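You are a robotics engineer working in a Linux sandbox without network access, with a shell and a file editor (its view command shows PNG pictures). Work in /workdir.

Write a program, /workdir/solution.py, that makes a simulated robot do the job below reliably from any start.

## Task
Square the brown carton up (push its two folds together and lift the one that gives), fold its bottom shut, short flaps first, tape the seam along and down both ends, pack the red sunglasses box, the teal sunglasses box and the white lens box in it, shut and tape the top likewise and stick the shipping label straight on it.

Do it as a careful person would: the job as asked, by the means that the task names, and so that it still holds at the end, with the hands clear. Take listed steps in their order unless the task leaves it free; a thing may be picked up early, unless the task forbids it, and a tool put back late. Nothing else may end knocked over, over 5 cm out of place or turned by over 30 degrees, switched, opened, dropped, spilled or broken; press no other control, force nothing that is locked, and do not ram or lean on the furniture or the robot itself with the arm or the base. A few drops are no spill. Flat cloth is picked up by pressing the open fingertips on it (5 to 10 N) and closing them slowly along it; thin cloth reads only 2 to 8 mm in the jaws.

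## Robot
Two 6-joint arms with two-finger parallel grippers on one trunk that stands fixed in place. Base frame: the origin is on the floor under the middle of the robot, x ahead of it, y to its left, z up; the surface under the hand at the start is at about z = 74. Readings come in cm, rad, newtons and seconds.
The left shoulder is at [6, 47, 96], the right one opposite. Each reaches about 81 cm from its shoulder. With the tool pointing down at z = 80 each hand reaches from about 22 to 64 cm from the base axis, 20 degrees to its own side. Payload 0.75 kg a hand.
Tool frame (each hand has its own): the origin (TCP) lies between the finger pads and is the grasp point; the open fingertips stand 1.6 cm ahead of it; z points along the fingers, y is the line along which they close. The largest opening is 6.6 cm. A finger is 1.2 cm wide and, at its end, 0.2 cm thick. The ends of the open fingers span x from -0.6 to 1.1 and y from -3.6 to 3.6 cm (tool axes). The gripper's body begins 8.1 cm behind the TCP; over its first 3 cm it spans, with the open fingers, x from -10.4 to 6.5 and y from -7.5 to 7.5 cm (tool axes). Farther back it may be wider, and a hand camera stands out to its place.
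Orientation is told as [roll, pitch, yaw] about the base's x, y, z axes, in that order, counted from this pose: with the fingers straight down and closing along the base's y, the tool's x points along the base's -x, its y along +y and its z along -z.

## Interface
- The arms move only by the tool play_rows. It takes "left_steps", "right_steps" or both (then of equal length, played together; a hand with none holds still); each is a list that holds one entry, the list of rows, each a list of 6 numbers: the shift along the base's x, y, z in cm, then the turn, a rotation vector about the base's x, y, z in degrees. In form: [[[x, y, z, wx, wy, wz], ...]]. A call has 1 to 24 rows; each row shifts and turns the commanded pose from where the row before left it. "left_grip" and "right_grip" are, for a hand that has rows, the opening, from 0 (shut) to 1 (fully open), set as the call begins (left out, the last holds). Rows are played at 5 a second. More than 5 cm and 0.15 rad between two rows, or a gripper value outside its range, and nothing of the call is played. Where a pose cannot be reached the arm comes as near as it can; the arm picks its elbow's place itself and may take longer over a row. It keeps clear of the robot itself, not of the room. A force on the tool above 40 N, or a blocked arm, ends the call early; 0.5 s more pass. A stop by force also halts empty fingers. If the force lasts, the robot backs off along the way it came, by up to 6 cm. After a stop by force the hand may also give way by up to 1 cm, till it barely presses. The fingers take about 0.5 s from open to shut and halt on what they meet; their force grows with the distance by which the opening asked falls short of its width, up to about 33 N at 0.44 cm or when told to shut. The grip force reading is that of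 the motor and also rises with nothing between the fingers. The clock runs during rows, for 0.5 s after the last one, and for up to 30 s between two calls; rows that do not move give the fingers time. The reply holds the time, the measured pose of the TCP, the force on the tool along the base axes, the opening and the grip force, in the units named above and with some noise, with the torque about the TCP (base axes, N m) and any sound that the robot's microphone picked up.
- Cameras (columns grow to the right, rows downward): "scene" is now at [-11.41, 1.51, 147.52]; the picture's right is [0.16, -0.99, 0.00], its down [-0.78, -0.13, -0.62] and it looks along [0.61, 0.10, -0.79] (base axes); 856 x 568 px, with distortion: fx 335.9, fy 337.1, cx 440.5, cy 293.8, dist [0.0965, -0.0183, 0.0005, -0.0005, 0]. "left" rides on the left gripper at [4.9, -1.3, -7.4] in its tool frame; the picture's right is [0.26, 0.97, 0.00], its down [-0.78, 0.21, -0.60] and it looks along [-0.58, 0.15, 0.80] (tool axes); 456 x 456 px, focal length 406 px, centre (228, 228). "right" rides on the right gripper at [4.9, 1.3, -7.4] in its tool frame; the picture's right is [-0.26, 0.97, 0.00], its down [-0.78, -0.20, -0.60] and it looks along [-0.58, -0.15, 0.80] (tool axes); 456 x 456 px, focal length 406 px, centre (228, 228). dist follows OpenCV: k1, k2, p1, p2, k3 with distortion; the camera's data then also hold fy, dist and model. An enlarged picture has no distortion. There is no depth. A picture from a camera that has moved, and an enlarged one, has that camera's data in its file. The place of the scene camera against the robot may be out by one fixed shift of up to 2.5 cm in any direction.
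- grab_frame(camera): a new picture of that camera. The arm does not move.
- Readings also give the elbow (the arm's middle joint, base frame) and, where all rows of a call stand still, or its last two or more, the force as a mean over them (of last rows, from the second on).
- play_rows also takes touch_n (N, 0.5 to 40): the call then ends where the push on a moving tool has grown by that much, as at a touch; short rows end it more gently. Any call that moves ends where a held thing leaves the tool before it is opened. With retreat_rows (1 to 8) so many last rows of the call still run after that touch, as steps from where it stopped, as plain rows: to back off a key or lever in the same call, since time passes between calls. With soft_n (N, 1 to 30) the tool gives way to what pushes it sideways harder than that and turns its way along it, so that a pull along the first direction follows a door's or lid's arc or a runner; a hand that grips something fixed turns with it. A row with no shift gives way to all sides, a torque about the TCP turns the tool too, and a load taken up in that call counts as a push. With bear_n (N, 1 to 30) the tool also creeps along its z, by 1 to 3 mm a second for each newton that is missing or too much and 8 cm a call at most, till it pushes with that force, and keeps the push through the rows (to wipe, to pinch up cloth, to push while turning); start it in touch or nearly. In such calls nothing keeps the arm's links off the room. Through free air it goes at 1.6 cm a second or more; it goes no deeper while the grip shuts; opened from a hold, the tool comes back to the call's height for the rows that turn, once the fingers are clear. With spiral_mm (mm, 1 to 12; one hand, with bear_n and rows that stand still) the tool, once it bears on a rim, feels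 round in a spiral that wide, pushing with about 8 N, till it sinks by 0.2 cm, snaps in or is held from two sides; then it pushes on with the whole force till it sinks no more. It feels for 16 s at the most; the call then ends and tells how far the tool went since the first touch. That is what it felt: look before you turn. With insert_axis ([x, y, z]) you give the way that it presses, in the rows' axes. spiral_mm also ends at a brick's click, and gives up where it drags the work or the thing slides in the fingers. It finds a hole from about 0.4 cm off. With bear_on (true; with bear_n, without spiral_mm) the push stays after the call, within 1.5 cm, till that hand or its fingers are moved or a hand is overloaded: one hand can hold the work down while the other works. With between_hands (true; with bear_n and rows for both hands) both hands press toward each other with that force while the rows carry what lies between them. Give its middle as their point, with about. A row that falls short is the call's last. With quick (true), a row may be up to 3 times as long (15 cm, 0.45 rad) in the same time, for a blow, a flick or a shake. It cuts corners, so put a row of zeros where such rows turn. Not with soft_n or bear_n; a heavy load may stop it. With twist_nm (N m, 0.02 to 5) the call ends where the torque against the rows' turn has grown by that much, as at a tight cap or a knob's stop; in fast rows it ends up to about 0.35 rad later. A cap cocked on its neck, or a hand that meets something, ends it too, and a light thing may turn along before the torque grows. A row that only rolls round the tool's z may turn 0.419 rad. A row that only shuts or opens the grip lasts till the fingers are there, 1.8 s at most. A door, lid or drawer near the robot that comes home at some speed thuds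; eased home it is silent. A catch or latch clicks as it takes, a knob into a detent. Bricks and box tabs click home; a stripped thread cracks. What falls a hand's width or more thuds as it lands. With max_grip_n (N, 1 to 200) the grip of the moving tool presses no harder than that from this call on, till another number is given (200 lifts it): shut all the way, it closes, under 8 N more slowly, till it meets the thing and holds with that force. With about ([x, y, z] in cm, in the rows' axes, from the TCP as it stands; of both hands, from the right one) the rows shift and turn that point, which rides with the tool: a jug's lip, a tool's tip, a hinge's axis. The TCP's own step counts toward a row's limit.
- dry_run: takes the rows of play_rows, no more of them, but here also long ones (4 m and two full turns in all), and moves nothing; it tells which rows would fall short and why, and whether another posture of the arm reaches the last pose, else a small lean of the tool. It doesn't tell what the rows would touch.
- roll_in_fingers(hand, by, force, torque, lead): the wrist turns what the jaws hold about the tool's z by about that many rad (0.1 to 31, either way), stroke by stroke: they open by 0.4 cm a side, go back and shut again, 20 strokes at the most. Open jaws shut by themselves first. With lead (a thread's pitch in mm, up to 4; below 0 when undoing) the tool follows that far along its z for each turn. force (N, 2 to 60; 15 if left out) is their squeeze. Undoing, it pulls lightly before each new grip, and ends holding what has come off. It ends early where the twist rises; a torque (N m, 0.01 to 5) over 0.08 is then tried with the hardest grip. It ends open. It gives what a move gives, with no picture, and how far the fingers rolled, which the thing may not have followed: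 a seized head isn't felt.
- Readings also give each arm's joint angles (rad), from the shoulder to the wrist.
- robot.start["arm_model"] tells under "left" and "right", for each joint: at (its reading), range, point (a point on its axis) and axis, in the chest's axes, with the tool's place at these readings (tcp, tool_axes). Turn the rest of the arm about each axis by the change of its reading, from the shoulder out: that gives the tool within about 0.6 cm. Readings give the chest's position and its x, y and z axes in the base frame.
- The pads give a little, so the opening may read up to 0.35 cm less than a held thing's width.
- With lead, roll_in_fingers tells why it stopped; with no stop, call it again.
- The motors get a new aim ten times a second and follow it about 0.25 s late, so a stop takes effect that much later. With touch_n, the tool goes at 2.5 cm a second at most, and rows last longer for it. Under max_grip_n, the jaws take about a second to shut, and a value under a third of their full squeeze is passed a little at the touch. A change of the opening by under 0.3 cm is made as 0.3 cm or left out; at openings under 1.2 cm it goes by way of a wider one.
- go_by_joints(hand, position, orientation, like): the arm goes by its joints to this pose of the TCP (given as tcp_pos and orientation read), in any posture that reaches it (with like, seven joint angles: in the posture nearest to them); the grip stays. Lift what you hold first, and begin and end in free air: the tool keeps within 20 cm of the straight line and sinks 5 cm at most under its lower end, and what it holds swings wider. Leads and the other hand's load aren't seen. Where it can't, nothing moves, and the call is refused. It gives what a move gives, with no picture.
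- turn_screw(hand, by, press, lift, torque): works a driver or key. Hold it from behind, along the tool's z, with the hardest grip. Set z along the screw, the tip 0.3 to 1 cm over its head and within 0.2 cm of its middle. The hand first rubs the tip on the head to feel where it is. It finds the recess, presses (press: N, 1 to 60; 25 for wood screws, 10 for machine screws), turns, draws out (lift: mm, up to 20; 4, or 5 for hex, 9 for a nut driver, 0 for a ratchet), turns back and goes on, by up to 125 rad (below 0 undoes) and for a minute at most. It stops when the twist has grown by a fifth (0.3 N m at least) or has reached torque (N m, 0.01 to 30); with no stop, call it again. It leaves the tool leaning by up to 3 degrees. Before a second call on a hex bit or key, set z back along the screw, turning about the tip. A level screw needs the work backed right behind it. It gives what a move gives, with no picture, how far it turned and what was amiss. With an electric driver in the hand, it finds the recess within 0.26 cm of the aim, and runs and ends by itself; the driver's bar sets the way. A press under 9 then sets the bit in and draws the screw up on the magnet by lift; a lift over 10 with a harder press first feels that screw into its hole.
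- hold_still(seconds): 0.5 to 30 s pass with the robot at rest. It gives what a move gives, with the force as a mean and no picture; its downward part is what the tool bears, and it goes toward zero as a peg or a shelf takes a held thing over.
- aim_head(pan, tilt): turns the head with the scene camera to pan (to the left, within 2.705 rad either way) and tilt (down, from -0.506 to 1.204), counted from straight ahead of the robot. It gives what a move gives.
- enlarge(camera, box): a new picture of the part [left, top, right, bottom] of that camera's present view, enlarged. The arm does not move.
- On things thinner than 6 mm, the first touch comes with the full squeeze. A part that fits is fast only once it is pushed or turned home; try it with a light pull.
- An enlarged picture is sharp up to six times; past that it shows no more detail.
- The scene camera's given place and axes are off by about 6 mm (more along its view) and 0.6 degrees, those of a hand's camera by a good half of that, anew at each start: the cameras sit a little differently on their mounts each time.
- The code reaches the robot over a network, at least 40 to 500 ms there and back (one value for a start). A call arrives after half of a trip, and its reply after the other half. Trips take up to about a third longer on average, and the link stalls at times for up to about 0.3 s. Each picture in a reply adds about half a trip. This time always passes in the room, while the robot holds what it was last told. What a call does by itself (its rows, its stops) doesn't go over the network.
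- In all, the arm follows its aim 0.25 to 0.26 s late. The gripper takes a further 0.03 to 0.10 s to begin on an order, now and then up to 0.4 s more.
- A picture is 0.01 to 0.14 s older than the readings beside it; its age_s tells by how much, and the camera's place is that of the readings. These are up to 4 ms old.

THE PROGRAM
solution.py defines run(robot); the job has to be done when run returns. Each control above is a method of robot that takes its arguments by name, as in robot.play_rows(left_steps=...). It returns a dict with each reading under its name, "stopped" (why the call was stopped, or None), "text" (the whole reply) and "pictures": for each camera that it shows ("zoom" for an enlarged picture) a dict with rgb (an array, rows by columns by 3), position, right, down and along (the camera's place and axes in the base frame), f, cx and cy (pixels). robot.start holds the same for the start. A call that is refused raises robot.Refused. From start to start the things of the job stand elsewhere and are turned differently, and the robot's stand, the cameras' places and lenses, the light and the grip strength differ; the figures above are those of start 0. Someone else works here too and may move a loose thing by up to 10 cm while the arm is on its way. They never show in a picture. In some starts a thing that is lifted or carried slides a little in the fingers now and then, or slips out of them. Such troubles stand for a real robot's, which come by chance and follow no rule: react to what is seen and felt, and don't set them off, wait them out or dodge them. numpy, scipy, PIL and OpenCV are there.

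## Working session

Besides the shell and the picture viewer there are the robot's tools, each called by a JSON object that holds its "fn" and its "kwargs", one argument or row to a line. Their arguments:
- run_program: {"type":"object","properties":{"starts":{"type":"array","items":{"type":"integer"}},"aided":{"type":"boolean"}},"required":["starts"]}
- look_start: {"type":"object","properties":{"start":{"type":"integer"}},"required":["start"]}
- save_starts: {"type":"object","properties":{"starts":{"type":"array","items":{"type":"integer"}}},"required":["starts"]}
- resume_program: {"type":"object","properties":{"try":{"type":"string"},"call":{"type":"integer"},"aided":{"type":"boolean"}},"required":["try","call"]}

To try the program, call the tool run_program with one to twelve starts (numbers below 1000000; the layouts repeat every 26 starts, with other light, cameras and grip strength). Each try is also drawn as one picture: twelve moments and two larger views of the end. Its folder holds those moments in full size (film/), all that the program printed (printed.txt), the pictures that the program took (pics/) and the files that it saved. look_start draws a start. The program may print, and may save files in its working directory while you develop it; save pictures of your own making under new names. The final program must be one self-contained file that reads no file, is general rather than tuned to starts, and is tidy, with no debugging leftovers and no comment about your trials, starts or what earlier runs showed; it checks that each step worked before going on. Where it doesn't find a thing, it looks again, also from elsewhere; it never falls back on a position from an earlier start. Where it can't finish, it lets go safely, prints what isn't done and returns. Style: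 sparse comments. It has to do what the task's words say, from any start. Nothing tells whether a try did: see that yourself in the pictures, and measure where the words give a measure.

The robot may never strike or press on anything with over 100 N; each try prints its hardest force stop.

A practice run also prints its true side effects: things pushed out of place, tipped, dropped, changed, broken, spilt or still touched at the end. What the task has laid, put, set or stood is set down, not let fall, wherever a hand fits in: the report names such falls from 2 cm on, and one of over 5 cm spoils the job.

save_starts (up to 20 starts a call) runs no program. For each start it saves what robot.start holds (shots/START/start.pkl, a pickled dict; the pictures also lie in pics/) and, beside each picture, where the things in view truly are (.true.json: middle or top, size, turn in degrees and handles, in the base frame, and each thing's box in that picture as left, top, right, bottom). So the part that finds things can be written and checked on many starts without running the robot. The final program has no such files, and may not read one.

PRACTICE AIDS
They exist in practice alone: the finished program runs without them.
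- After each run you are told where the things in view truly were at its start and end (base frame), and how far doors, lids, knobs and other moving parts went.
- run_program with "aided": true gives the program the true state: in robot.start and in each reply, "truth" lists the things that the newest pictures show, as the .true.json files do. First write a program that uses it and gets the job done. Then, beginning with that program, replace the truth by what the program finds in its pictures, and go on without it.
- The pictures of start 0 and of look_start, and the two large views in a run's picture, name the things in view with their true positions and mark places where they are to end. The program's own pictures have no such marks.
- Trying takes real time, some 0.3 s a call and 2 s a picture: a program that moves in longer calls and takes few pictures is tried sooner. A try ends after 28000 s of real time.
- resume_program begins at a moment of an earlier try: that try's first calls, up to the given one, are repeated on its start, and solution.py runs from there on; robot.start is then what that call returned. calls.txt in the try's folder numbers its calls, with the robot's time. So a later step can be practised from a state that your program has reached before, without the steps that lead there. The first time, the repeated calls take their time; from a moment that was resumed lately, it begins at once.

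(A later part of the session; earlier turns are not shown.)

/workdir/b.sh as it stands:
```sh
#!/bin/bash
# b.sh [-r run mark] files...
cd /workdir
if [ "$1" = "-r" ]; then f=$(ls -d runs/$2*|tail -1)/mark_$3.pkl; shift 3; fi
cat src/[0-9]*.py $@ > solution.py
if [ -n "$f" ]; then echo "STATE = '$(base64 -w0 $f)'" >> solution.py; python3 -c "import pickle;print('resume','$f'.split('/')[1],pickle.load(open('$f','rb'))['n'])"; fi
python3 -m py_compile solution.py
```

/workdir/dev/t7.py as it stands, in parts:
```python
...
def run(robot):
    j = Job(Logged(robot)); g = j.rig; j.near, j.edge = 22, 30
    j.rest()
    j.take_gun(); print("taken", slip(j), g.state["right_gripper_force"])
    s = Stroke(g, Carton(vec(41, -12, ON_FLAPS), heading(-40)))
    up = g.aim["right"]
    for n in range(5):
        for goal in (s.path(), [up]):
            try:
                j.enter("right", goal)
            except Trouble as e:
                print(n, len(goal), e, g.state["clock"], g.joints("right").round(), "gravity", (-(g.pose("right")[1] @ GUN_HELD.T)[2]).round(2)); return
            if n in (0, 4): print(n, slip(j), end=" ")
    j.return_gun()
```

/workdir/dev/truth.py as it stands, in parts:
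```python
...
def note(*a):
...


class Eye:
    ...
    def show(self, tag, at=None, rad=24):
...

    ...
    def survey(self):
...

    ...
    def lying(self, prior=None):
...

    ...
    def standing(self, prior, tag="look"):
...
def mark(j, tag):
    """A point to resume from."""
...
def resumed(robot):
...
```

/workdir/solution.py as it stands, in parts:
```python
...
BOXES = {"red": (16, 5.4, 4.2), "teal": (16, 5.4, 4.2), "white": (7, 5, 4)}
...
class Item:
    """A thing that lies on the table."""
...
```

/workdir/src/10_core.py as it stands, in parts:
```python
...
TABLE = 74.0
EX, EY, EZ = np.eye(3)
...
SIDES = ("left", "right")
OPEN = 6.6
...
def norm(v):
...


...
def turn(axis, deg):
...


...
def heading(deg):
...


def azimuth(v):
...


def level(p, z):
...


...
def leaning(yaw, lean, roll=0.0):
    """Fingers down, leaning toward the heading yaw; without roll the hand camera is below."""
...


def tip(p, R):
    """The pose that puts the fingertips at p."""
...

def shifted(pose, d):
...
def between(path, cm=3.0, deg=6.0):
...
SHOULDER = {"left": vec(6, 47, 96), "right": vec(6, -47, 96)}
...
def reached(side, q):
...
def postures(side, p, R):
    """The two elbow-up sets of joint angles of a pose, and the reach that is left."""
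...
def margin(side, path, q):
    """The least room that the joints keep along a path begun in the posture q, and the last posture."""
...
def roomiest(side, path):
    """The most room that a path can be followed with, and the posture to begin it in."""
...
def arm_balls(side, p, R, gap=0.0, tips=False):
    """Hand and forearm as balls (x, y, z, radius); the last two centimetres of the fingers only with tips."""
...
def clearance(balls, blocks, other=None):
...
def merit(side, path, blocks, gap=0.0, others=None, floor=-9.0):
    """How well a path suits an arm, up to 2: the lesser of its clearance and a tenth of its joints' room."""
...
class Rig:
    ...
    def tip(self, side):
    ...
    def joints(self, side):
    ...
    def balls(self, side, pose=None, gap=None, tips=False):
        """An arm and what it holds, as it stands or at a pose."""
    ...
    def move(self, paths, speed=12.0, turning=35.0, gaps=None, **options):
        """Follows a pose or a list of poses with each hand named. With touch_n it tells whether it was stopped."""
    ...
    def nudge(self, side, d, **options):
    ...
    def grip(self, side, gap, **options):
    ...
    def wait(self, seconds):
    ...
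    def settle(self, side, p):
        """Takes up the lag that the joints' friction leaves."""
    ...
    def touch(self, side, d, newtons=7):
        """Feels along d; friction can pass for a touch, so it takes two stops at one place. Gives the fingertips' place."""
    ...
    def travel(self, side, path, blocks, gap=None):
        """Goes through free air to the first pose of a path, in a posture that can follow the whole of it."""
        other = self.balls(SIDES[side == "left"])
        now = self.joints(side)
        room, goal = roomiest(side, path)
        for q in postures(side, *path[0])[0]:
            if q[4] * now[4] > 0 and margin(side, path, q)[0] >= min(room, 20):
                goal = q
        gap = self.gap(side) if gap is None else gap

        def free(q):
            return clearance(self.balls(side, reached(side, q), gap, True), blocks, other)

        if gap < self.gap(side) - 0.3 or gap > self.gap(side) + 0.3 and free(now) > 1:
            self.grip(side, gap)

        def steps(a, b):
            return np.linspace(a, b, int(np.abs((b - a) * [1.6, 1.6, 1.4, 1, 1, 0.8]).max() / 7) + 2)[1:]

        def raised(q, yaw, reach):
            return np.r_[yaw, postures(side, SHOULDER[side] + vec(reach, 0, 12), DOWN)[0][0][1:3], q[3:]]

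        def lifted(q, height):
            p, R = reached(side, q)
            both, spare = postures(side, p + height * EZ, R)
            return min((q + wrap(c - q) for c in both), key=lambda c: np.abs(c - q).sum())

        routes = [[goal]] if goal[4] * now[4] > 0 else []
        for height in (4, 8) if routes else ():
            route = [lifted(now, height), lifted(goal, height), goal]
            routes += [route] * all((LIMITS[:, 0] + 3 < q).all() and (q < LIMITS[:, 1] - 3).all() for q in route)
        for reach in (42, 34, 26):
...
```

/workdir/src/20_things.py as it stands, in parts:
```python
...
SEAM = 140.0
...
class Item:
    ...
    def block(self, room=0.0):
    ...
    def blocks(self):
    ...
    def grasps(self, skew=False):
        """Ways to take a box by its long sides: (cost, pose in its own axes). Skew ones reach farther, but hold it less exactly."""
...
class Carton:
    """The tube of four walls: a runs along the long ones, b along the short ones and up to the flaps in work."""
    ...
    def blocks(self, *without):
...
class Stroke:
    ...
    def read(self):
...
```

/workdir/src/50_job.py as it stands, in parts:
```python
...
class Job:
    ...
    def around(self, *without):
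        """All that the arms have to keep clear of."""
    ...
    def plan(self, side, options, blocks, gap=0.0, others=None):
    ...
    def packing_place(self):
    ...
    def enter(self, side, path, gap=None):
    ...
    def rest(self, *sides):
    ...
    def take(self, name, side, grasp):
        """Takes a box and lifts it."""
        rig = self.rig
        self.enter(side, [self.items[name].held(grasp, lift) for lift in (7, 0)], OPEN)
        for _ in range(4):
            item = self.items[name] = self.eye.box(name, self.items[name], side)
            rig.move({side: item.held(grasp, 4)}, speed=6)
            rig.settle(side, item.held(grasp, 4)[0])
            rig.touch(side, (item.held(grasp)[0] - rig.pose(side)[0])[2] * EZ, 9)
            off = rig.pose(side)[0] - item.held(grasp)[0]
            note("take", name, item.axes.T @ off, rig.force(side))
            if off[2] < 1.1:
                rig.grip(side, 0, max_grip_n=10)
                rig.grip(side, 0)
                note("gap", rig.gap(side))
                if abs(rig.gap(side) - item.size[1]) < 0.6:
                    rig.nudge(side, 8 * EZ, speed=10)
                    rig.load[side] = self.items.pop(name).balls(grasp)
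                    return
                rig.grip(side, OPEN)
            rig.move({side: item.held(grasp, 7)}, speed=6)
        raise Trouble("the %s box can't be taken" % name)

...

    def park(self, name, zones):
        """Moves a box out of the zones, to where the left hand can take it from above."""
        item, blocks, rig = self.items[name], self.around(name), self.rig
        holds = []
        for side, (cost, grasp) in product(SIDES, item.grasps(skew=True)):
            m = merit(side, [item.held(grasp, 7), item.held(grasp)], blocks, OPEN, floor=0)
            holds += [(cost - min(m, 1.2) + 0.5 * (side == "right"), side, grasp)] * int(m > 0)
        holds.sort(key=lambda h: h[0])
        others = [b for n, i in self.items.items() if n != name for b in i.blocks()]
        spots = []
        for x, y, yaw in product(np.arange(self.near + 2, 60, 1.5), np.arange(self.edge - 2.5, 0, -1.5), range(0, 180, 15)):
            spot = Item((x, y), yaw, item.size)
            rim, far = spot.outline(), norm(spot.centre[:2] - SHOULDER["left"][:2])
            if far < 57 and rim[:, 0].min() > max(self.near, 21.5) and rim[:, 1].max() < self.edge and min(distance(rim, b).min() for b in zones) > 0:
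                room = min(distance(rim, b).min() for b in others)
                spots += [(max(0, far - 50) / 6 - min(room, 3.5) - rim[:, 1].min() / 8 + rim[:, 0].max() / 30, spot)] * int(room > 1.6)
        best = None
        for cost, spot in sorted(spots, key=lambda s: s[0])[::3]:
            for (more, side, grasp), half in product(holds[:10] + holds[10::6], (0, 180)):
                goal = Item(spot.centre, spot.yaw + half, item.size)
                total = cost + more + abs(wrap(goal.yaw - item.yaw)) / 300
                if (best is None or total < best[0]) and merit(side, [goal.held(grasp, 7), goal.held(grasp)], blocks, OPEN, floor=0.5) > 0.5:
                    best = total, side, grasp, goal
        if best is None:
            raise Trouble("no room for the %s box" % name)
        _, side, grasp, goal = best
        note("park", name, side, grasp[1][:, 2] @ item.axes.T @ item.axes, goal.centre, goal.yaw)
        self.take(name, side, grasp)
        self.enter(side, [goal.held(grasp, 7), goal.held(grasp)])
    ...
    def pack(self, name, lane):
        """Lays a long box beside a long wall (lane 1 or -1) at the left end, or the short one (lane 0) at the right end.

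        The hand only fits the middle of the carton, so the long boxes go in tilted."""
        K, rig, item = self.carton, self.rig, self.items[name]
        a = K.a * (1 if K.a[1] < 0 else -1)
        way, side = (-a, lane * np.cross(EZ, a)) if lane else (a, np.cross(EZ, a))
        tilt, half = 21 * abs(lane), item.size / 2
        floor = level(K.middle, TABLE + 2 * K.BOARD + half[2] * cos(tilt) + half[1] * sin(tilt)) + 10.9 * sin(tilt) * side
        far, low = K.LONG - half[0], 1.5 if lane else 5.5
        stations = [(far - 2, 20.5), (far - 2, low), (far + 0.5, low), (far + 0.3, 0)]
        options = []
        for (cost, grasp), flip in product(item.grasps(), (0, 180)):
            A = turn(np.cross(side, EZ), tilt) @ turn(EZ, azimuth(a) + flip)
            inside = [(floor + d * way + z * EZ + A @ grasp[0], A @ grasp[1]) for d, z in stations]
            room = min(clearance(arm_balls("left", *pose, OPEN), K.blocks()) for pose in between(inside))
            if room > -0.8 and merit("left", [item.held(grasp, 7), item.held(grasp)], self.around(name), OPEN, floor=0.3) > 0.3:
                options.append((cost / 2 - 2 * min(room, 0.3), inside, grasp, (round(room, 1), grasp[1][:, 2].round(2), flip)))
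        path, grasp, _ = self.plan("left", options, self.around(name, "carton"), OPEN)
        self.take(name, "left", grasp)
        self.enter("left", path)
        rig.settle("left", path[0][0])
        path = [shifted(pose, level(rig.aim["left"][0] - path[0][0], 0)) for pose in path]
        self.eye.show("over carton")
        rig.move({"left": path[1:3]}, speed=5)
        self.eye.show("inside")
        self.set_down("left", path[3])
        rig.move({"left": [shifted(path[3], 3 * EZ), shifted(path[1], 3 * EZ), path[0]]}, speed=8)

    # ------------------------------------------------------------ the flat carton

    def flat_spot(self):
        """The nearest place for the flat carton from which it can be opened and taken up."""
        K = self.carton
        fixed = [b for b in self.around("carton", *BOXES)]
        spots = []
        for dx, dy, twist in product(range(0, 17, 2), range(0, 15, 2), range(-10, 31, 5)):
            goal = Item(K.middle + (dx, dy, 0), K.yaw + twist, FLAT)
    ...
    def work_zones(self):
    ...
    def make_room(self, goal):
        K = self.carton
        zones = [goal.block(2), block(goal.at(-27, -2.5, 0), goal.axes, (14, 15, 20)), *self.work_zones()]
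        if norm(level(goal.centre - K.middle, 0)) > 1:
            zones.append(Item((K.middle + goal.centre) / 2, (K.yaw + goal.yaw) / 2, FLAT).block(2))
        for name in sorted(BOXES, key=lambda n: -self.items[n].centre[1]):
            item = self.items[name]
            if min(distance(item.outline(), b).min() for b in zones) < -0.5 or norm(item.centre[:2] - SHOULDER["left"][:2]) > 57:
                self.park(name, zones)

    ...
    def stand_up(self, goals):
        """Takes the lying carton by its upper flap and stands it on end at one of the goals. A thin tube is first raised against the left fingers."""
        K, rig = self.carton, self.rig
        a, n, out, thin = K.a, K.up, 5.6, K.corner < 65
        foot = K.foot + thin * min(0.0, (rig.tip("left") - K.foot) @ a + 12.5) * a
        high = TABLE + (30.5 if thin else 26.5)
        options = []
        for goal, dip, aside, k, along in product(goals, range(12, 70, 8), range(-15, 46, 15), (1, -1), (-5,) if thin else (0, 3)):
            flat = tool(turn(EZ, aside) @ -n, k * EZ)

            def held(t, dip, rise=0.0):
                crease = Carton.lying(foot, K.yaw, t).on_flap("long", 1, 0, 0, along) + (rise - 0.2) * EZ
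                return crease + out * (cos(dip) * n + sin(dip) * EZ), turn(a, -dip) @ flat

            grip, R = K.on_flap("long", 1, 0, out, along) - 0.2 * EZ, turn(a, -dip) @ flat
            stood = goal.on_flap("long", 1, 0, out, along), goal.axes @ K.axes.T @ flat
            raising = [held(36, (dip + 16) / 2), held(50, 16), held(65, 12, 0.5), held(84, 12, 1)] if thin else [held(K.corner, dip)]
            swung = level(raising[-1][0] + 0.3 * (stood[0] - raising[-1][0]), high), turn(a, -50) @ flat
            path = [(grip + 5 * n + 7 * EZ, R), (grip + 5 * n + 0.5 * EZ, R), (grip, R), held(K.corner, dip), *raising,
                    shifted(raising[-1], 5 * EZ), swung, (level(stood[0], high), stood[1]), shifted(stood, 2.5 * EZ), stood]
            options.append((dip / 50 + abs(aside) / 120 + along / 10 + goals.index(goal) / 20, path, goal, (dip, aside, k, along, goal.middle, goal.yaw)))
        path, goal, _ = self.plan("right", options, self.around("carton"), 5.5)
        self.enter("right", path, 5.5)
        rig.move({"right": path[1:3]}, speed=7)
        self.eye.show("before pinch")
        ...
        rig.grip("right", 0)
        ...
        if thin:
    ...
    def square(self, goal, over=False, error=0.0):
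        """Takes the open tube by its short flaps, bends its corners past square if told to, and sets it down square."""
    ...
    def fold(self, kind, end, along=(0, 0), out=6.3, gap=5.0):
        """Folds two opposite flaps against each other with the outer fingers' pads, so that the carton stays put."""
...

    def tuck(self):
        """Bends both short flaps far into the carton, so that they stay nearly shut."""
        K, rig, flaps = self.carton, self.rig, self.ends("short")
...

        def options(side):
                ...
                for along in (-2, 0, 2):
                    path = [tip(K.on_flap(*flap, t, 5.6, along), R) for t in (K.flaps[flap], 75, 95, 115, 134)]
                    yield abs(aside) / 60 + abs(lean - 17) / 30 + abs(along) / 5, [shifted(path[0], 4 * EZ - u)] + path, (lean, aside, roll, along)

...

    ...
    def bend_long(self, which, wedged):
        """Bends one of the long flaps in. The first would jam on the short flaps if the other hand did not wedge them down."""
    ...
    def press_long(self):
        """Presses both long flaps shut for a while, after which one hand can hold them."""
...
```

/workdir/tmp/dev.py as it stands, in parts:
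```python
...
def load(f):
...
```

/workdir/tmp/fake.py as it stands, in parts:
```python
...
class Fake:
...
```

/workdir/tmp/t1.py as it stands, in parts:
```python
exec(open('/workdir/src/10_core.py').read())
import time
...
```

View /workdir/tmp/m.png

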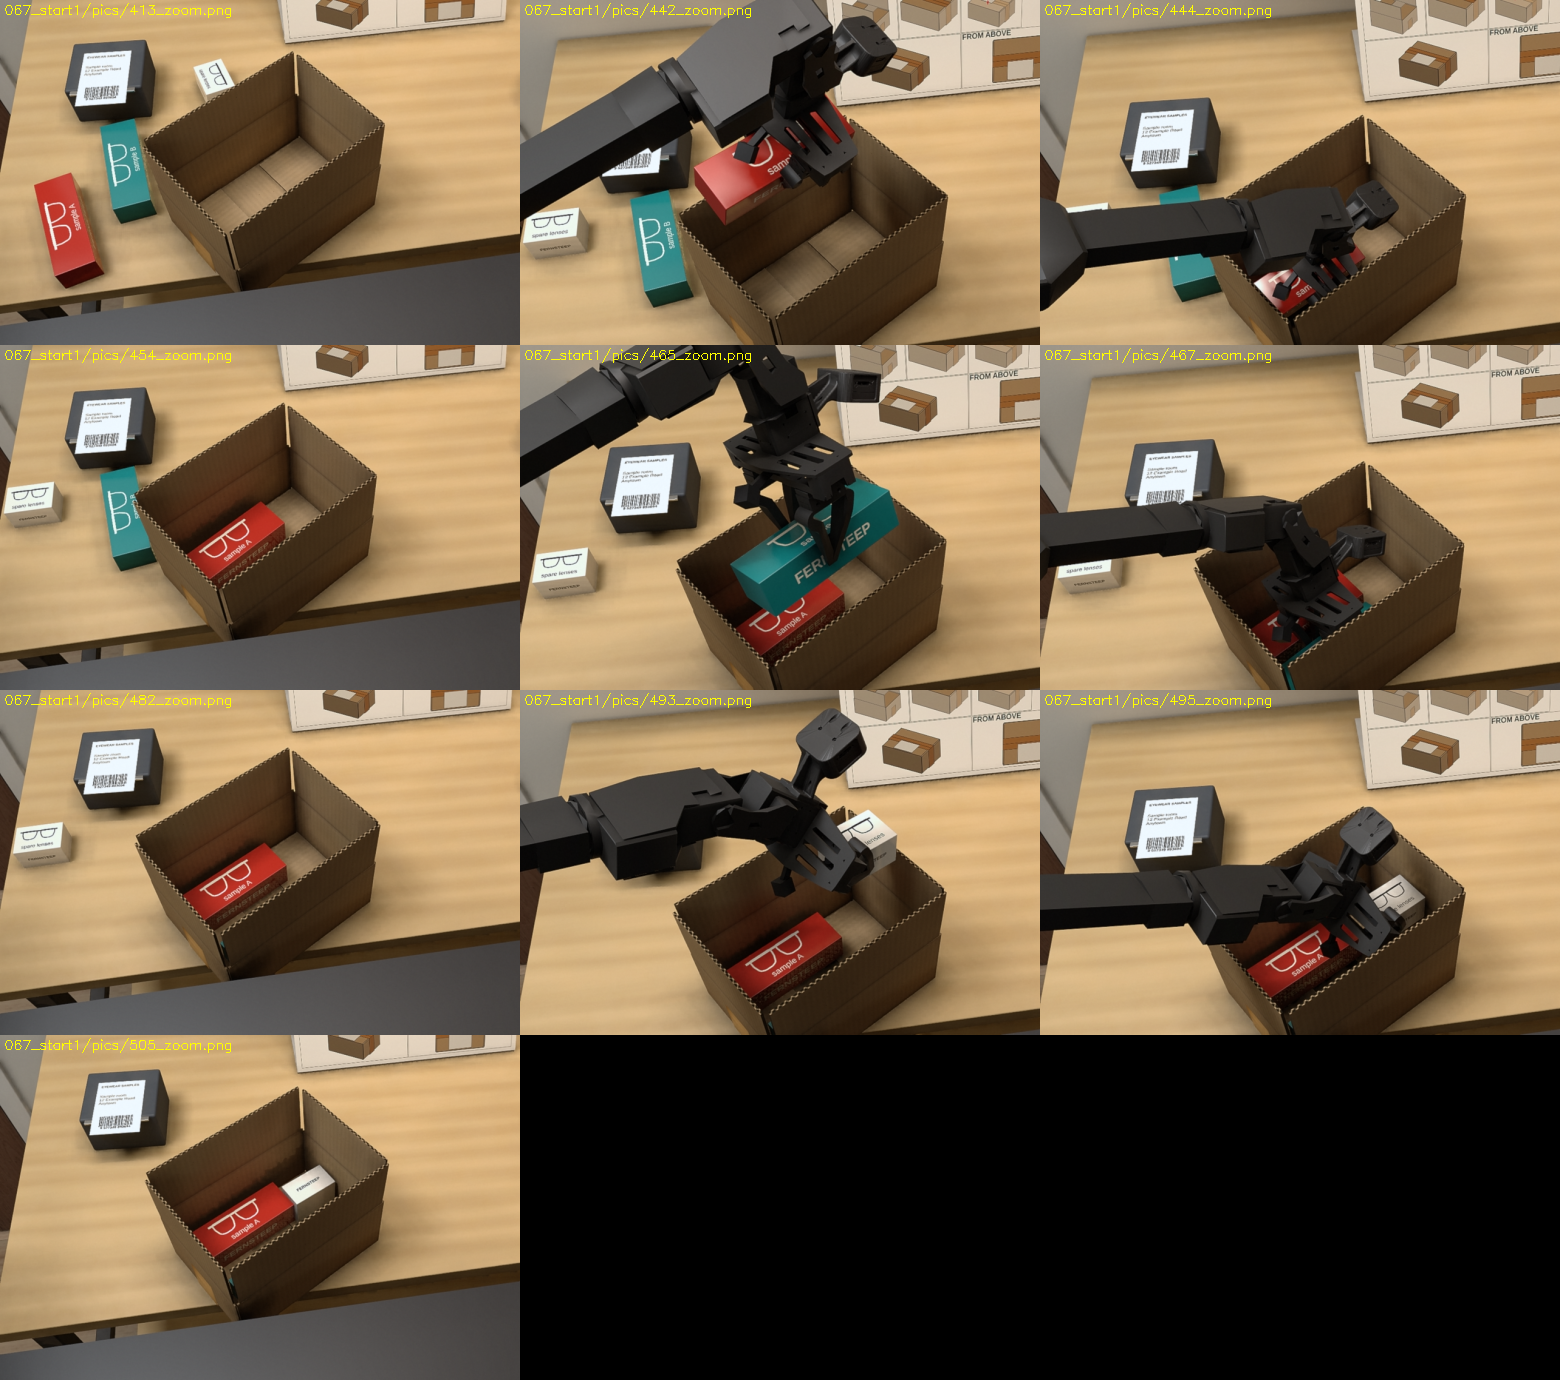

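```bash
cd /workdir && python3 - <<'EOF'
s=open('src/50_job.py').read()
s=s.replace('''rig.touch(side, (item.held(grasp)[0] - rig.pose(side)[0])[2] * EZ, 9)''','''rig.touch(side, (item.held(grasp, 0.5)[0] - rig.pose(side)[0])[2] * EZ, 9)''')
a=s.index('        stations = [(far - 2, 20.5)'); b=s.index('    # ------------------------------------------------------------ the flat carton')
s=s[:a]+'''        stations = [(far - 2, 20.5), (far - 2, low), (far + 0.5, low), (far + 0.5, 0)]
        inner = K.blocks() + [block(level(K.middle - 4 * a, TABLE), K.axes, (16, 17, 10))] * (lane == 0)
        options = []
        for (cost, grasp), flip in product(item.grasps(), (0, 180)):
            A = turn(np.cross(side, EZ), tilt) @ turn(EZ, azimuth(a) + flip)
            inside = [(floor + d * way + z * EZ + A @ grasp[0], A @ grasp[1]) for d, z in stations]
            room = min(clearance(arm_balls("left", *pose, OPEN), inner) for pose in between([shifted(pose, -0.5 * way) for pose in inside]))
            if room > -0.8 and merit("left", [item.held(grasp, 7), item.held(grasp)], self.around(name), OPEN, floor=0.3) > 0.3:
                options.append((cost / 2 - 3 * min(room, 0.8), inside, grasp, (round(room, 1), grasp[1][:, 2].round(2), flip)))
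        path, grasp, _ = self.plan("left", options, self.around(name, "carton"), OPEN)
        self.take(name, "left", grasp)
        self.enter("left", path)
        self.eye.show("over carton")
        rig.move({"left": path[1]}, speed=6)
        rig.settle("left", path[1][0])
        rig.nudge("left", 2.5 * way, speed=3)
        self.eye.show("inside")
        for dodge in (0, 1.2, -2.4):
            if dodge:
                rig.nudge("left", 2 * EZ + dodge * side)
            down = path[3][0][2] - 1.5 - rig.pose("left")[0][2]
            rig.touch("left", down * EZ + 0.8 * way)
            note("set down", (rig.pose("left")[0] - path[3][0]) @ np.c_[way, side, EZ])
            if rig.pose("left")[0][2] < path[3][0][2] + 1.3:
                break
        rig.grip("left", OPEN)
        rig.load["left"] = np.zeros((0, 4))
        rig.move({"left": [shifted(rig.aim["left"], 6 * EZ), shifted(path[0], 1 * EZ)]}, speed=8)

'''+s[b:]
s=s.replace('''    def tuck(self):
        """Bends both short flaps far into the carton, so that they stay nearly shut."""''','''    def tuck(self, end):
        """Bends both short flaps far into the carton, so that they stay nearly shut."""''').replace("(K.flaps[flap], 75, 95, 115, 134)","(K.flaps[flap], 75, 95, 115, end)")
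open('src/50_job.py','w').write(s)
EOF
cat dev/t3.py dev/t4.py dev/t5.py | grep -v '^$'; cat > dev/t10.py <<'EOF'


def again(j, f, *a):
    for _ in range(3):
        try:
            return f(*a)
        except Trouble as e:
            print("TROUBLE", e)
            j.rig.load["left"] = np.zeros((0, 4)); j.rig.grip("left", OPEN); j.rig.nudge("left", 5 * EZ); j.rest(); j.items.update(j.eye.survey())


def look(j, tag):
    j.rest(); j.carton = j.eye.standing(j.carton); mark(j, tag)


def run(robot):
    j = resumed(robot); g = j.rig
    for name, lane in (("red", 1), ("teal", -1), ("white", 0)):
        again(j, j.pack, name, lane); look(j, name)
    j.square(Carton(j.place, heading(SEAM))); look(j, "moved")
    pose = j.fold("short", 80); g.wait(5)
    g.move({s: [pose[s](60), pose[s](35, 5, 1), shifted(pose[s](10, 5, 1), 4 * EZ)] for s in SIDES}, speed=6); look(j, "half")
    j.tuck(127); look(j, "shorts")
    m = j.bend_long((-1, 1), True); look(j, "started")
    j.bend_long([-m], False); look(j, "bent")
    j.press_long(); look(j, "longs")
EOF
./b.sh -r 067 parked dev/truth.py dev/t10.py
```

```text
def run(robot):
    j = resumed(robot); g = j.rig
    j.bend_long([-1], False)
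    j.carton = j.eye.standing(j.carton); mark(j, "bent")
    j.press_long(); j.rest()
    j.carton = j.eye.standing(j.carton); mark(j, "longs")
def gun_pose(roller, way, rise):
    A = gun_axes(way, rise)
    return roller + A @ (GUN_GRIP[0] - ROLLER), A @ GUN_GRIP[1]
def gun_note(j, tag, show=True):
    g = j.rig; K = j.carton
    if show: j.eye.show(tag, K.top + 4 * EZ, 22)
    p, R = g.pose("right"); A = R @ GUN_GRIP[1].T
    c, B, w = j.eye.gun_in_hand(A)
    F = np.column_stack([-K.a, -K.b, EZ])
    note("   gun", tag, "err", w.round(0), "roller", (c + B @ ROLLER - K.top) @ F, "read", (p + A @ (ROLLER - GUN_GRIP[0]) - K.top) @ F, "gap", g.gap("right"))
def run(robot):
    j = resumed(robot); g = j.rig
    j.press_long(); j.rest()
    j.carton = j.eye.standing(j.carton); G = j.items["gun"] = j.eye.gun(); mark(j, "longs")
    K = j.carton; X = -K.a
    at = (G.at(*GUN_GRIP[0]), G.axes @ GUN_GRIP[1])
    j.enter("right", [shifted(at, 9 * EZ), at], 4.6)
    g.move({"right": at}, speed=5); g.settle("right", at[0]); print(g.pose("right")[0] - at[0], g.force("right"))
    j.eye.show("at gun", G.centre, 16)
    g.grip("right", 0, max_grip_n=200)
    g.nudge("right", 16 * EZ, speed=8)
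    j.eye.show("lifted", G.centre + 16 * EZ, 16); gun_note(j, "lifted", False)
    mark(j, "gun")
    L = 12.36 + ROLLER_RADIUS
    path = [gun_pose(K.top + x * X + z * EZ, X, e) for x, z, e in ((-L - 4, 2, 105), (-L - 3, -6, 105), (-L, -6, 105), (-L, 1, 95), (0, 1, 65), (L, 1, 35), (L, -6, 25), (L, -6, 60))]
    print(roomiest("right", path), g.joints("right"), margin("right", [g.aim["right"]] + path, g.joints("right")))
def run(robot):
    j = resumed(robot); g = j.rig; loaded(j)
    K = j.carton; X = -K.a; Y = -K.b
    L = 12.36 + ROLLER_RADIUS
    def at(x, z, e): return gun_pose(K.top + x * X + z * EZ, X, e)
    path = [at(*s) for s in ((-L - 5, 2, 105), (-L - 3, -6, 105), (-L, -6, 105), (-L, 1, 95), (0, 1, 65), (L, 1, 35), (L, -6, 25), (L, -6, 60))]
    others = np.vstack([g.balls("right", at(*s)) for s in ((-L, 1, 95), (-6, 1, 85), (-2, 1, 85))])
    options = []
    for lean, q, x in product((20, 30, 40, 50), (1, -1), (7, 8.5, 10)):
        R = tool(-cos(lean) * EZ - sin(lean) * X, q * Y)
        options.append((lean / 60 + (x - 7) / 6, [tip(K.top + x * X + z * EZ, R) for z in (9, 3, 0)], (lean, q, x)))
    hold, _ = j.plan("left", options, j.around("carton"), OPEN, [others])
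    j.enter("left", hold, OPEN)
    g.move({"left": hold[1]}, speed=5)
    g.move({"left": shifted(hold[2], 0.5 * EZ)}, speed=3, gaps={"left": 4.0})
    g.move({"left": shifted(hold[2], -1.2 * EZ)}, speed=3, gaps={"left": 3.0})
    j.eye.show("held")
    j.enter("right", path)
    g.move({"right": path[1]}, speed=6)
    gun_note(j, "ready"); mark(j, "ready")
resume 067_start1 360
```

{"fn": "resume_program", "kwargs": {
  "try": "067_start1",
  "call": 360,
  "aided": true
}}

```text
start 1: the program ran to its end; ended at 1152 s after 197 calls; force stops 0; side effects: none; picture: runs/068_start1/film.png
truly, at the start (base frame, cm): brown carton middle [34.7, -12.3, 74.2], turned -76.0 degrees; red sunglasses box middle [41.1, 8.3, 76.1], turned 13.0 degrees; brown carton inside top [30.4, -13.4, 82.8], turned -76.0 degrees; teal sunglasses box middle [43.6, 19.9, 76.1], turned 9.0 degrees; white lens box middle [59.5, 5.6, 76.0], turned -164.0 degrees; shipping label middle [58.3, 22.5, 81.5], turned -93.0 degrees; brown carton left wall middle [33.9, -8.9, 74.9], turned to 2.0 degrees (shut 90.0, open 0.0); brown carton left bottom flap middle [25.2, -11.1, 74.9], turned to 0.0 degrees (shut 90.0, open 0.0); brown carton front bottom flap middle [25.6, -14.6, 74.2], turned to 0.0 degrees (shut 90.0, open 0.0); brown carton left top flap middle [42.6, -6.7, 74.9], turned to 0.0 degrees (shut 90.0, open 0.0); brown carton back wall middle [39.0, -28.7, 75.2], turned to 178.0 degrees (shut 90.0, open 0.0); brown carton back bottom flap middle [29.9, -31.1, 75.2], turned to 0.0 degrees (shut 90.0, open 0.0); brown carton front top flap middle [43.8, -10.0, 74.2], turned to 0.0 degrees (shut 90.0, open 0.0); brown carton back top flap middle [48.1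, -26.4, 75.2], turned to 0.0 degrees (shut 90.0, open 0.0); label feeder middle [60.9, 22.4, 77.7], turned -93.0 degrees
truly, at the end (base frame, cm): brown carton middle [48.8, -2.7, 79.2], turned -50.0 degrees; red sunglasses box middle [42.8, -2.7, 76.8], turned 131.0 degrees; teal sunglasses box middle [42.7, 20.0, 76.1], turned 14.0 degrees; white lens box middle [48.2, 34.2, 76.0], turned -88.0 degrees; shipping label middle [58.3, 22.5, 81.5], turned -93.0 degrees; red tape gun middle [46.1, -54.6, 76.9], turned 8.0 degrees
truly, parts that move: brown carton left wall turns from 90 (shut) to 0 (open) degrees: 2 at the start, 2 to 89.3 on the way, 89.3 at the end; brown carton left bottom flap turns from 90 (shut) to 0 (open) degrees: 0 at the start, 0 to 89.9 on the way, 89.7 at the end; brown carton front bottom flap turns from 90 (shut) to 0 (open) degrees: 0 at the start, 0 to 90.1 on the way, 89.9 at the end; brown carton left top flap turns from 90 (shut) to 0 (open) degrees: 0 at the start, -0.6 to 124.7 on the way, 88 at the end; brown carton back wall turns from 90 (shut) to 0 (open) degrees: 178 at the start, 90.7 to 178 on the way, 90.7 at the end; brown carton back bottom flap turns from 90 (shut) to 0 (open) degrees: 0 at the start, 0 to 90.1 on the way, 90.1 at the end; brown carton front top flap turns from 90 (shut) to 0 (open) degrees: 0 at the start, -2.4 to 90.3 on the way, 53 at the end; brown carton back top flap turns from 90 (shut) to 0 (open) degrees: 0 at the start, 0 to 90.3 on the way, 53 at the end
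 -4} [46.5, -5.4, 84.3] -40.0 89
   down {'backB': 90, 'frontB': 90, 'leftB': 90, 'leftT': 4, 'leftwall': 89, 'rightB': 90, 'rightT': -4} [46.6, -5.3, 79.9] -39.0 90
   look {} [48.3, -3.6, 79.2] -51.0 90
MARK moved 451
   pair 0.58 [(30, 10, 1), (20, 0, 1)]
   fold 0.3 {'frontB': 90, 'leftB': 90, 'leftT': 23, 'leftwall': 89, 'rightB': 90, 'rightT': 17} [48.3, -3.6, 79.2] -51.0 90
   fold 0.7 {'frontB': 90, 'leftB': 90, 'leftT': 52, 'leftwall': 89, 'rightB': 90, 'rightT': 46} [48.3, -3.6, 79.2] -51.0 90
   fold 1.0 {'frontB': 90, 'leftB': 90, 'leftT': 78, 'leftwall': 89, 'rightB': 90, 'rightT': 64} [48.3, -3.6, 79.2] -51.0 90
   look {} [48.2, -3.6, 79.2] -52.0 90
MARK half 469
   pair 1.65 [(17, 0, 225, 0), (17, 0, 315, 0)]
   tucked {'frontB': 90, 'leftB': 90, 'leftT': 121, 'leftwall': 89, 'rightB': 90, 'rightT': 102} [48.2, -3.6, 79.2] -52.0 90
   held {'frontB': 90, 'leftB': 90, 'leftT': 125, 'leftwall': 89, 'rightB': 90, 'rightT': 122} [48.2, -3.6, 79.2] -52.0 90
   look {} [48.1, -3.4, 79.2] -52.0 90
MARK shorts 484
   left -1 -1.15 2.0 (70, 9, 1, np.float64(0.8))
   left 1 2.0 2.0 (70, 9, -1, np.float64(0.8))
   right -1 -4.37 -1.27 (70, 9, 1, np.float64(0.8))
   right 1 -6.18 -4.37 (50, 7, -1, np.float64(0.4))
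   pinched {'frontB': 90, 'frontT': -2, 'leftB': 90, 'leftT': 75, 'leftwall': 89, 'rightB': 90, 'rightT': 73} [48.2, -3.4, 79.2] -51.0 90
   started {'frontB': 90, 'frontT': 34, 'leftB': 90, 'leftT': 104, 'leftwall': 89, 'rightB': 90, 'rightT': 106} [48.1, -3.4, 79.4] -51.0 90
   held {'frontB': 90, 'frontT': 69, 'leftB': 90, 'leftT': 89, 'leftwall': 89, 'rightB': 90, 'rightT': 88} [48.0, -3.2, 79.2] -51.0 90
   look {} [48.3, -3.4, 79.2] -51.0 90
MARK started 514
   left -1 2.0 2.0 (70, 9, 1, np.float64(0.8))
   right -1 2.0 -1.26 (70, 7, -1, np.float64(0.4))
   pinched {'backT': 3, 'frontB': 90, 'frontT': 39, 'leftT': 88, 'leftwall': 89, 'rightB': 90, 'rightT': 85} [48.4, -3.3, 79.2] -50.0 90
   started {'backT': 37, 'frontB': 90, 'frontT': 39, 'leftT': 87, 'leftwall': 89, 'rightB': 90, 'rightT': 87} [48.6, -3.2, 79.2] -50.0 89
   held {'backT': 73, 'frontB': 90, 'frontT': 39, 'leftT': 89, 'leftwall': 89, 'rightB': 90, 'rightT': 89} [48.6, -3.1, 79.2] -50.0 90
   look {} [48.6, -2.9, 79.2] -50.0 90
MARK bent 539
   pair 2.0 [(30, 40, 0), (30, -20, 0)]
   pressed {'backT': 90, 'frontB': 90, 'frontT': 90, 'leftT': 90, 'leftwall': 89, 'rightB': 90, 'rightT': 90} [48.6, -2.9, 79.2] -50.0 90
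   look {} [48.8, -2.7, 79.2] -50.0 90
MARK longs 557
```

```bash
cd /workdir && head -32 runs/068*/printed.txt | cut -c1-220; grep -n "MARK white" -A22 runs/068*/log.txt | sed 's/  */ /g' | cut -c1-200
```

```text
   plan left 1.87 (np.float64(0.5), array([ 0.,  0., -1.]), 180)
   take red [-0.04  0.04 -0.26] [0.1 0.  1.2]
   gap 5.32
   over carton {'frontB': 90, 'leftB': 90, 'leftwall': 89, 'rightB': 90} [41.1, 3.3, 79.2] -58.0 90
   inside {'frontB': 90, 'leftB': 90, 'leftwall': 89, 'rightB': 90} [40.6, 4.3, 79.2] -57.0 90
   set down [ 0.95  0.29 -0.51]
   look {} [40.3, 4.8, 79.2] -57.0 90
MARK red 385
   plan left 2.0 (np.float64(0.5), array([ 0.,  0., -1.]), 0)
   take teal [-0.03 -0.04 -0.16] [ 0.  -0.5  1.3]
   gap 5.32
TROUBLE stopped in row 4 (left hand): the held thing left the tool; the commanded pose is now the measured one
TROUBLE the left arm finds no way to work there
TROUBLE the left arm finds no way to work there
   look {} [40.3, 4.8, 79.2] -57.0 90
MARK teal 412
TROUBLE the left arm finds no way to work there
TROUBLE the left arm finds no way to work there
TROUBLE the left arm finds no way to work there
   look {} [40.3, 4.8, 79.2] -57.0 90
MARK white 431
   pair 2.0 [(0, -20, 1), (0, 0, 1)]
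   pinched {'frontB': 90, 'leftB': 90, 'leftwall': 89, 'rightB': 90} [40.3, 4.8, 79.2] -57.0 90
   carried {'frontB': 90, 'leftB': 90, 'leftT': 4, 'leftwall': 89, 'rightB': 90, 'rightT': -4} [46.5, -5.4, 84.3] -40.0 89
   down {'backB': 90, 'frontB': 90, 'leftB': 90, 'leftT': 4, 'leftwall': 89, 'rightB': 90, 'rightT': -4} [46.6, -5.3, 79.9] -39.0 90
   look {} [48.3, -3.6, 79.2] -51.0 90
MARK moved 451
   pair 0.58 [(30, 10, 1), (20, 0, 1)]
   fold 0.3 {'frontB': 90, 'leftB': 90, 'leftT': 23, 'leftwall': 89, 'rightB': 90, 'rightT': 17} [48.3, -3.6, 79.2] -51.0 90
   fold 0.7 {'frontB': 90, 'leftB': 90, 'leftT': 52, 'leftwall': 89, 'rightB': 90, 'rightT': 46} [48.3, -3.6, 79.2] -51.0 90
   fold 1.0 {'frontB': 90, 'leftB': 90, 'leftT': 78, 'leftwall': 89, 'rightB': 90, 'rightT': 64} [48.3, -3.6, 79.2] -51.0 90
   look {} [48.2, -3.6, 79.2] -52.0 90
74:MARK white
75-72 play_ {'left_grip': 0.76} L d[0. 0. 0.] tip[ 27.2 51.9 106. ] F[2. 1. 0.] g5.1 
76-73 play_ L d[ 6.1 -32. -8.5] tip[32.6 20.2 97.6] F[-2. 2. 0.] g5.1 
77-74 play_ L d[-5.1 -8.7 -3.3] tip[27.4 11.5 94.3] F[-2. 3. 0.] g5.1 
78-75 play_ {'right_grip': 0.76} R d[0. 0. 0.] tip[ 27.2 -52. 107.7] F[-0. -0. -0.] g5.0 
79-76 play_ R d[ 12.7 41.9 -11.4] tip[ 39.9 -10.5 96. ] F[-4. -4. -2.] g5.0 
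80-77 play_ L d[-1.6 -1. -5.2] tip[26.3 10.2 89.6] F[ 0. -1. 1.] g5.1 R d[ 0. 0. -5.5] tip[ 40. -10.2 90.8] F[0. 1. 2.] g5.0 
81-78 play_ L d[-0.3 -0.1 0. ] tip[25.9 10.1 89.5] F[ 1. -0. 1.] g5.1 
82-79 play_ R d[-0.3 0.1 -1.3] tip[ 39.7 -10.1 89.4] F[-0. 0. 3.] g5.0 
83-80 play_ {'left_grip': 0.0, 'right_grip': 0.0, 'max_grip_n': 200} L d[0. 0. 0.] tip[25.9 10. 89.5] F[1. 0. 2.] g0.3 R d[0. 0. 0.] tip[ 39.7 -10.1 89.2] F[ 1. -0. 6.] g0.3 
84-81 enlar {'camera': 'scene'} 
85-82 play_ L d[ 5.5 -14.4 5. ] tip[31.3 -4.5 93.8] F[-4. 4. -2.] g0.2 R d[10.9 -9.8 6.3] tip[ 50.2 -19.7 95.3] F[-1. 1. -1.] g0.3 
86-83 enlar {'camera': 'scene'} 
87-84 play_ L d[ 0. 0. -5.] tip[31.3 -4.5 89.4] F[ 0. -3. 4.] g0.2 R d[ 0. 0. -5.] tip[ 50.4 -19.6 90.7] F[2. 1. 1.] g0.3 
88-85 enlar {'camera': 'scene'} 
89-86 play_ {'left_grip': 0.68, 'right_grip': 0.68} L d[0. 0. 0.] tip[31.3 -4.4 89.1] F[-1. 1. 0.] g4.5 R d[0. 0. 0.] tip[ 50.4 -19.7 90.6] F[-1. -1. 1.] g4.5 
90-87 play_ L d[1.2 1.4 5.2] tip[32.2 -3. 91.5] F[-1. 0. -2.] g4.5 R d[0. 0. 5.5] tip[ 50.4 -19.8 95.6] F[-4. -3. -1.] g4.5 
91-88 play_ L d[-5.9 54.7 11.7] tip[ 27.1 51.8 106.1] F[3. 0. 0.] g4.5 
92-89 play_ R d[-23.3 -32.2 11.4] tip[ 27.6 -52. 107.7] F[ 2. -0. 2.] g4.5 
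93-90 grab_ {'camera': 'scene'} 
94-91 enlar {'camera': 'scene'} 
95-MARK moved
96-92 play_ {'left_grip': 1.0} L d[0. 0. 0.] tip[ 27. 51.8 106.1] F[1. 0. 0.] g6.6 
```

```bash
cd /workdir && python3 - <<'EOF'
s=open('src/50_job.py').read()
s=s.replace("stations = [(far - 2, 20.5),","stations = [(2 if lane else 0, 20.5),")
open('src/50_job.py','w').write(s)
s=open('src/10_core.py').read()
a=s.index('        other = self.balls(SIDES[side == "left"])'); b=s.index('        def steps(a, b):')
s=s[:a]+'''        other = self.balls(SIDES[side == "left"])

        def free(q):
            return clearance(self.balls(side, reached(side, q), gap, True), blocks, other)

        for _ in range(3):
            pose = self.pose(side)
            ways = [2.5 * way for way in (0 * EZ, EZ, -pose[1][:, 2])]
            rooms = [clearance(self.balls(side, shifted(pose, 2 * way), None, True), blocks, other) for way in ways]
            if rooms[0] > 1.2 or max(rooms) < rooms[0] + 0.5:
                break
            self.nudge(side, ways[int(np.argmax(rooms))], speed=8)
        now = self.joints(side)
        room, goal = roomiest(side, path)
        for q in postures(side, *path[0])[0]:
            if q[4] * now[4] > 0 and margin(side, path, q)[0] >= min(room, 20):
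                goal = q
        gap = self.gap(side) if gap is None else gap
        if gap < self.gap(side) - 0.3 or gap > self.gap(side) + 0.3 and free(now) > 1:
            self.grip(side, gap)

'''+s[b:]
open('src/10_core.py','w').write(s)
EOF
./b.sh dev/truth.py dev/t10.py
cat > tmp/off5.py <<'EOF'
import sys,time; sys.path[:0]=['/workdir','/workdir/tmp']
import solution as S
from solution import *
from fake import Fake
class Done(Exception): pass
for near in (18,22.5,26,29):
    j=Job(Fake(S,1)); j.near,j.edge=near,40; j.items={"red":Item((34.4,28),16,BOXES["red"]),"teal":Item((46.6,29.9),9,BOXES["teal"]),"white":Item((49.5,40.6),16,BOXES["white"])}
    j.carton=Carton.lying(j.place+4*heading(50),-40,90)
    def stop(*a): raise Done
    j.enter=stop
    P=j.packing_place; print(P.middle)
    for f in (lambda:j.stand_up([P]),lambda:j.pack("red",1),lambda:j.pack("teal",-1),lambda:j.pack("white",0),lambda:j.square(Carton(j.place, heading(SEAM)))):
        t=time.time()
        try: f()
        except (Done,Trouble) as e: print(near,repr(e),round(time.time()-t,1)) if isinstance(e,Trouble) else 0
        j.carton=Carton(P.middle+(1,-1,0),P.a)
EOF
python3 tmp/off5.py
```

```text
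[33.   -1.49 79.46]
   plan right 1.46 (12, 45, 1, 3, array([33.  , -1.49, 79.46]), -59.99999999999999)
   plan left 0.89 (np.float64(0.5), array([ 0.,  0., -1.]), 180)
   plan left 0.95 (np.float64(0.5), array([ 0.,  0., -1.]), 0)
   plan left 1.57 (np.float64(0.0), array([ 0.64,  0.  , -0.77]), 0)
   pair 2.0 [(0, -20, 1), (0, 0, 1)]
[33.5  -1.21 79.46]
   plan right 0.93 (12, 45, 1, 3, array([33.5 , -1.21, 79.46]), -59.99999999999999)
   plan left 0.92 (np.float64(0.5), array([ 0.,  0., -1.]), 180)
   plan left 0.91 (np.float64(0.5), array([ 0.,  0., -1.]), 0)
   plan left 1.57 (np.float64(0.0), array([-0.64,  0.  , -0.77]), 180)
   pair 2.0 [(0, -20, 1), (0, 0, 1)]
[37.    0.96 79.46]
26 Trouble('the right arm finds no way to work there') 0.2
   plan left 1.16 (np.float64(0.5), array([ 0.,  0., -1.]), 180)
   plan left 0.62 (np.float64(0.5), array([ 0.,  0., -1.]), 0)
   plan left 1.61 (np.float64(0.0), array([-0.64,  0.  , -0.77]), 180)
   pair 2.0 [(0, -30, 1), (0, 0, 1)]
[40.    3.13 79.46]
29 Trouble('the right arm finds no way to work there') 0.3
   plan left 1.36 (np.float64(0.5), array([ 0.,  0., -1.]), 180)
   plan left 0.36 (np.float64(0.5), array([ 0.,  0., -1.]), 0)
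   plan left 0.69 (np.float64(0.3), array([-0.5 ,  0.  , -0.87]), 180)
   pair 2.0 [(8, -20, 1), (0, 10, 1)]
```

```bash
cd /workdir && python3 - <<'EOF'
s=open('src/50_job.py').read()
s=s.replace("range(12, 70, 8), range(-15, 46, 15), (1, -1), (-5,) if thin else (0, 3))","range(12, 70, 8), range(-15, 61, 15), (1, -1), (-5,) if thin else (0, 4, 8))")
s=s.replace("+ along / 10 + goals.index(goal) / 20","+ along / 15 + goals.index(goal) / 4")
s=s.replace('''    def park(self, name, zones):''','''    def handy(self, name, item):
        """Whether the left hand could take a box from there with the carton standing ready for it."""
        blocks = self.around(name, "carton") + self.packing_place.blocks()
        return any(merit("left", [item.held(grasp, 7), item.held(grasp)], blocks, OPEN, floor=1.2) > 1.2
                   for grasp in (tip(-0.2 * EZ, leaning(flip, 40 * (name == "white"))) for flip in (0, 180)))

    def park(self, name, zones):''')
s=s.replace('''        for cost, spot in sorted(spots, key=lambda s: s[0])[::3]:
            for (more''','''        for cost, spot in sorted(spots, key=lambda s: s[0])[::3]:
            if best is not None and cost + holds[0][0] > best[0] or not self.handy(name, spot):
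                continue
            for (more''')
s=s.replace("or norm(item.centre[:2] - SHOULDER[\"left\"][:2]) > 57:","or not self.handy(name, item):")
open('src/50_job.py','w').write(s)
s=open('dev/t10.py').read()
s=s.replace('''            print("TROUBLE", e)
''','''            print("TROUBLE", e)
            if "no way" in str(e):
                again(j, j.park, a[0], j.work_zones()); continue
''').replace("range(3)","range(5)")
open('dev/t10.py','w').write(s)
EOF
./b.sh dev/truth.py dev/t10.py;  python3 tmp/off5.py | grep right;  python3 tmp/off6.py 0 1 2 3 4 5 6 7 8 9 10 11 12 | grep -v flat; ./b.sh -r 067 parked dev/truth.py dev/t10.py
```

```text
   plan right 1.82 (12, 60, 1, 0, array([33.  , -1.49, 79.46]), -59.99999999999999)
   plan right 1.68 (12, 60, 1, 0, array([33.5 , -1.21, 79.46]), -59.99999999999999)
26 Trouble('the right arm finds no way to work there') 0.4
29 Trouble('the right arm finds no way to work there') 0.5
layout 0 ['red', 'teal', 'white', 'feeder']
   park red left [ 0.  0. -1.] [33.5 47.  76.1] 180
   park white left [ 0.  0. -1.] [53. 47. 76.] 150
  t 3.9
layout 1 ['red', 'teal', 'white', 'feeder']
   park red left [ 0.  0. -1.] [32.  34.  76.1] 0
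   park white left [-0.5   0.15 -0.85] [51.5 34.  76. ] 195
  t 2.7
layout 2 ['red', 'teal', 'white', 'gun']
   park red left [ 0.  0. -1.] [52.  30.  76.1] 0
   park white left [-0.5   0.   -0.87] [26.5 30.  76. ] 90
  t 3.2
layout 3 ['red', 'teal', 'white', 'feeder']
   park teal left [ 0.  0. -1.] [30.  32.5 76.1] 0
   park red left [ 0.17  0.   -0.98] [49.5 32.5 76.1] 0
   park white right [ 0.77 -0.   -0.64] [28.5 17.5 76. ] 90
  t 5.0
layout 4 ['red', 'teal', 'white', 'gun', 'feeder']
   park teal left [ 0.  0. -1.] [30.5 24.  76.1] 0
   park red left [ 0.  0. -1.] [45.5 19.5 76.1] 270
  !! no room for the white box
  t 3.9
layout 5 ['red', 'teal', 'white', 'feeder']
   park red left [ 0.  0. -1.] [38.5 41.  76.1] 180
   park white left [-0.43  0.39 -0.81] [55. 41. 76.] 270
  t 2.6
layout 6 ['red', 'teal', 'white', 'feeder']
   park red left [ 0.  0. -1.] [47.  39.  76.1] 0
   park white left [-0.34  0.   -0.94] [29.  22.5 76. ] 180
  t 3.4
layout 7 ['red', 'teal', 'white', 'feeder']
   park red left [ 0.  0. -1.] [34.  40.  76.1] 0
   park white left [-0.17  0.17 -0.97] [55. 40. 76.] 150
  t 3.0
layout 8 ['red', 'teal', 'white', 'gun']
   park red left [ 0.  0. -1.] [30.5 24.  76.1] 180
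   park teal left [ 0.  0. -1.] [50.  24.  76.1] 0
   park white left [-0.5   0.   -0.87] [51.5 13.5 76. ] 165
  t 3.9
layout 9 ['red', 'teal', 'white', 'feeder']
   park red left [ 0.  0. -1.] [53.  35.  76.1] 180
   park white left [ 0.   -0.34 -0.94] [26. 35. 76.] 15
  t 3.3
layout 10 ['red', 'teal', 'white', 'gun', 'feeder']
   park red left [ 0.  0. -1.] [58.5 30.5 76.1] 0
   park white left [ 0.43 -0.39 -0.81] [30.  18.5 76. ] 165
  t 2.8
layout 11 ['red', 'teal', 'white']
   park teal left [ 0.  0. -1.] [34.5 32.  76.1] 0
   park white left [ 0.5  -0.   -0.87] [52.5 32.  76. ] 30
   park red left [ 0.  0. -1.] [42.  21.5 76.1] 0
  t 4.1
layout 12 ['red', 'teal', 'white']
   park white left [ 0.  0. -1.] [26. 25. 76.] 0
   park teal left [ 0.  0. -1.] [41.  25.  76.1] 0
   park red right [ 0.77 -0.   -0.64] [48.5 11.5 76.1] 45
  t 4.2
resume 067_start1 360
```

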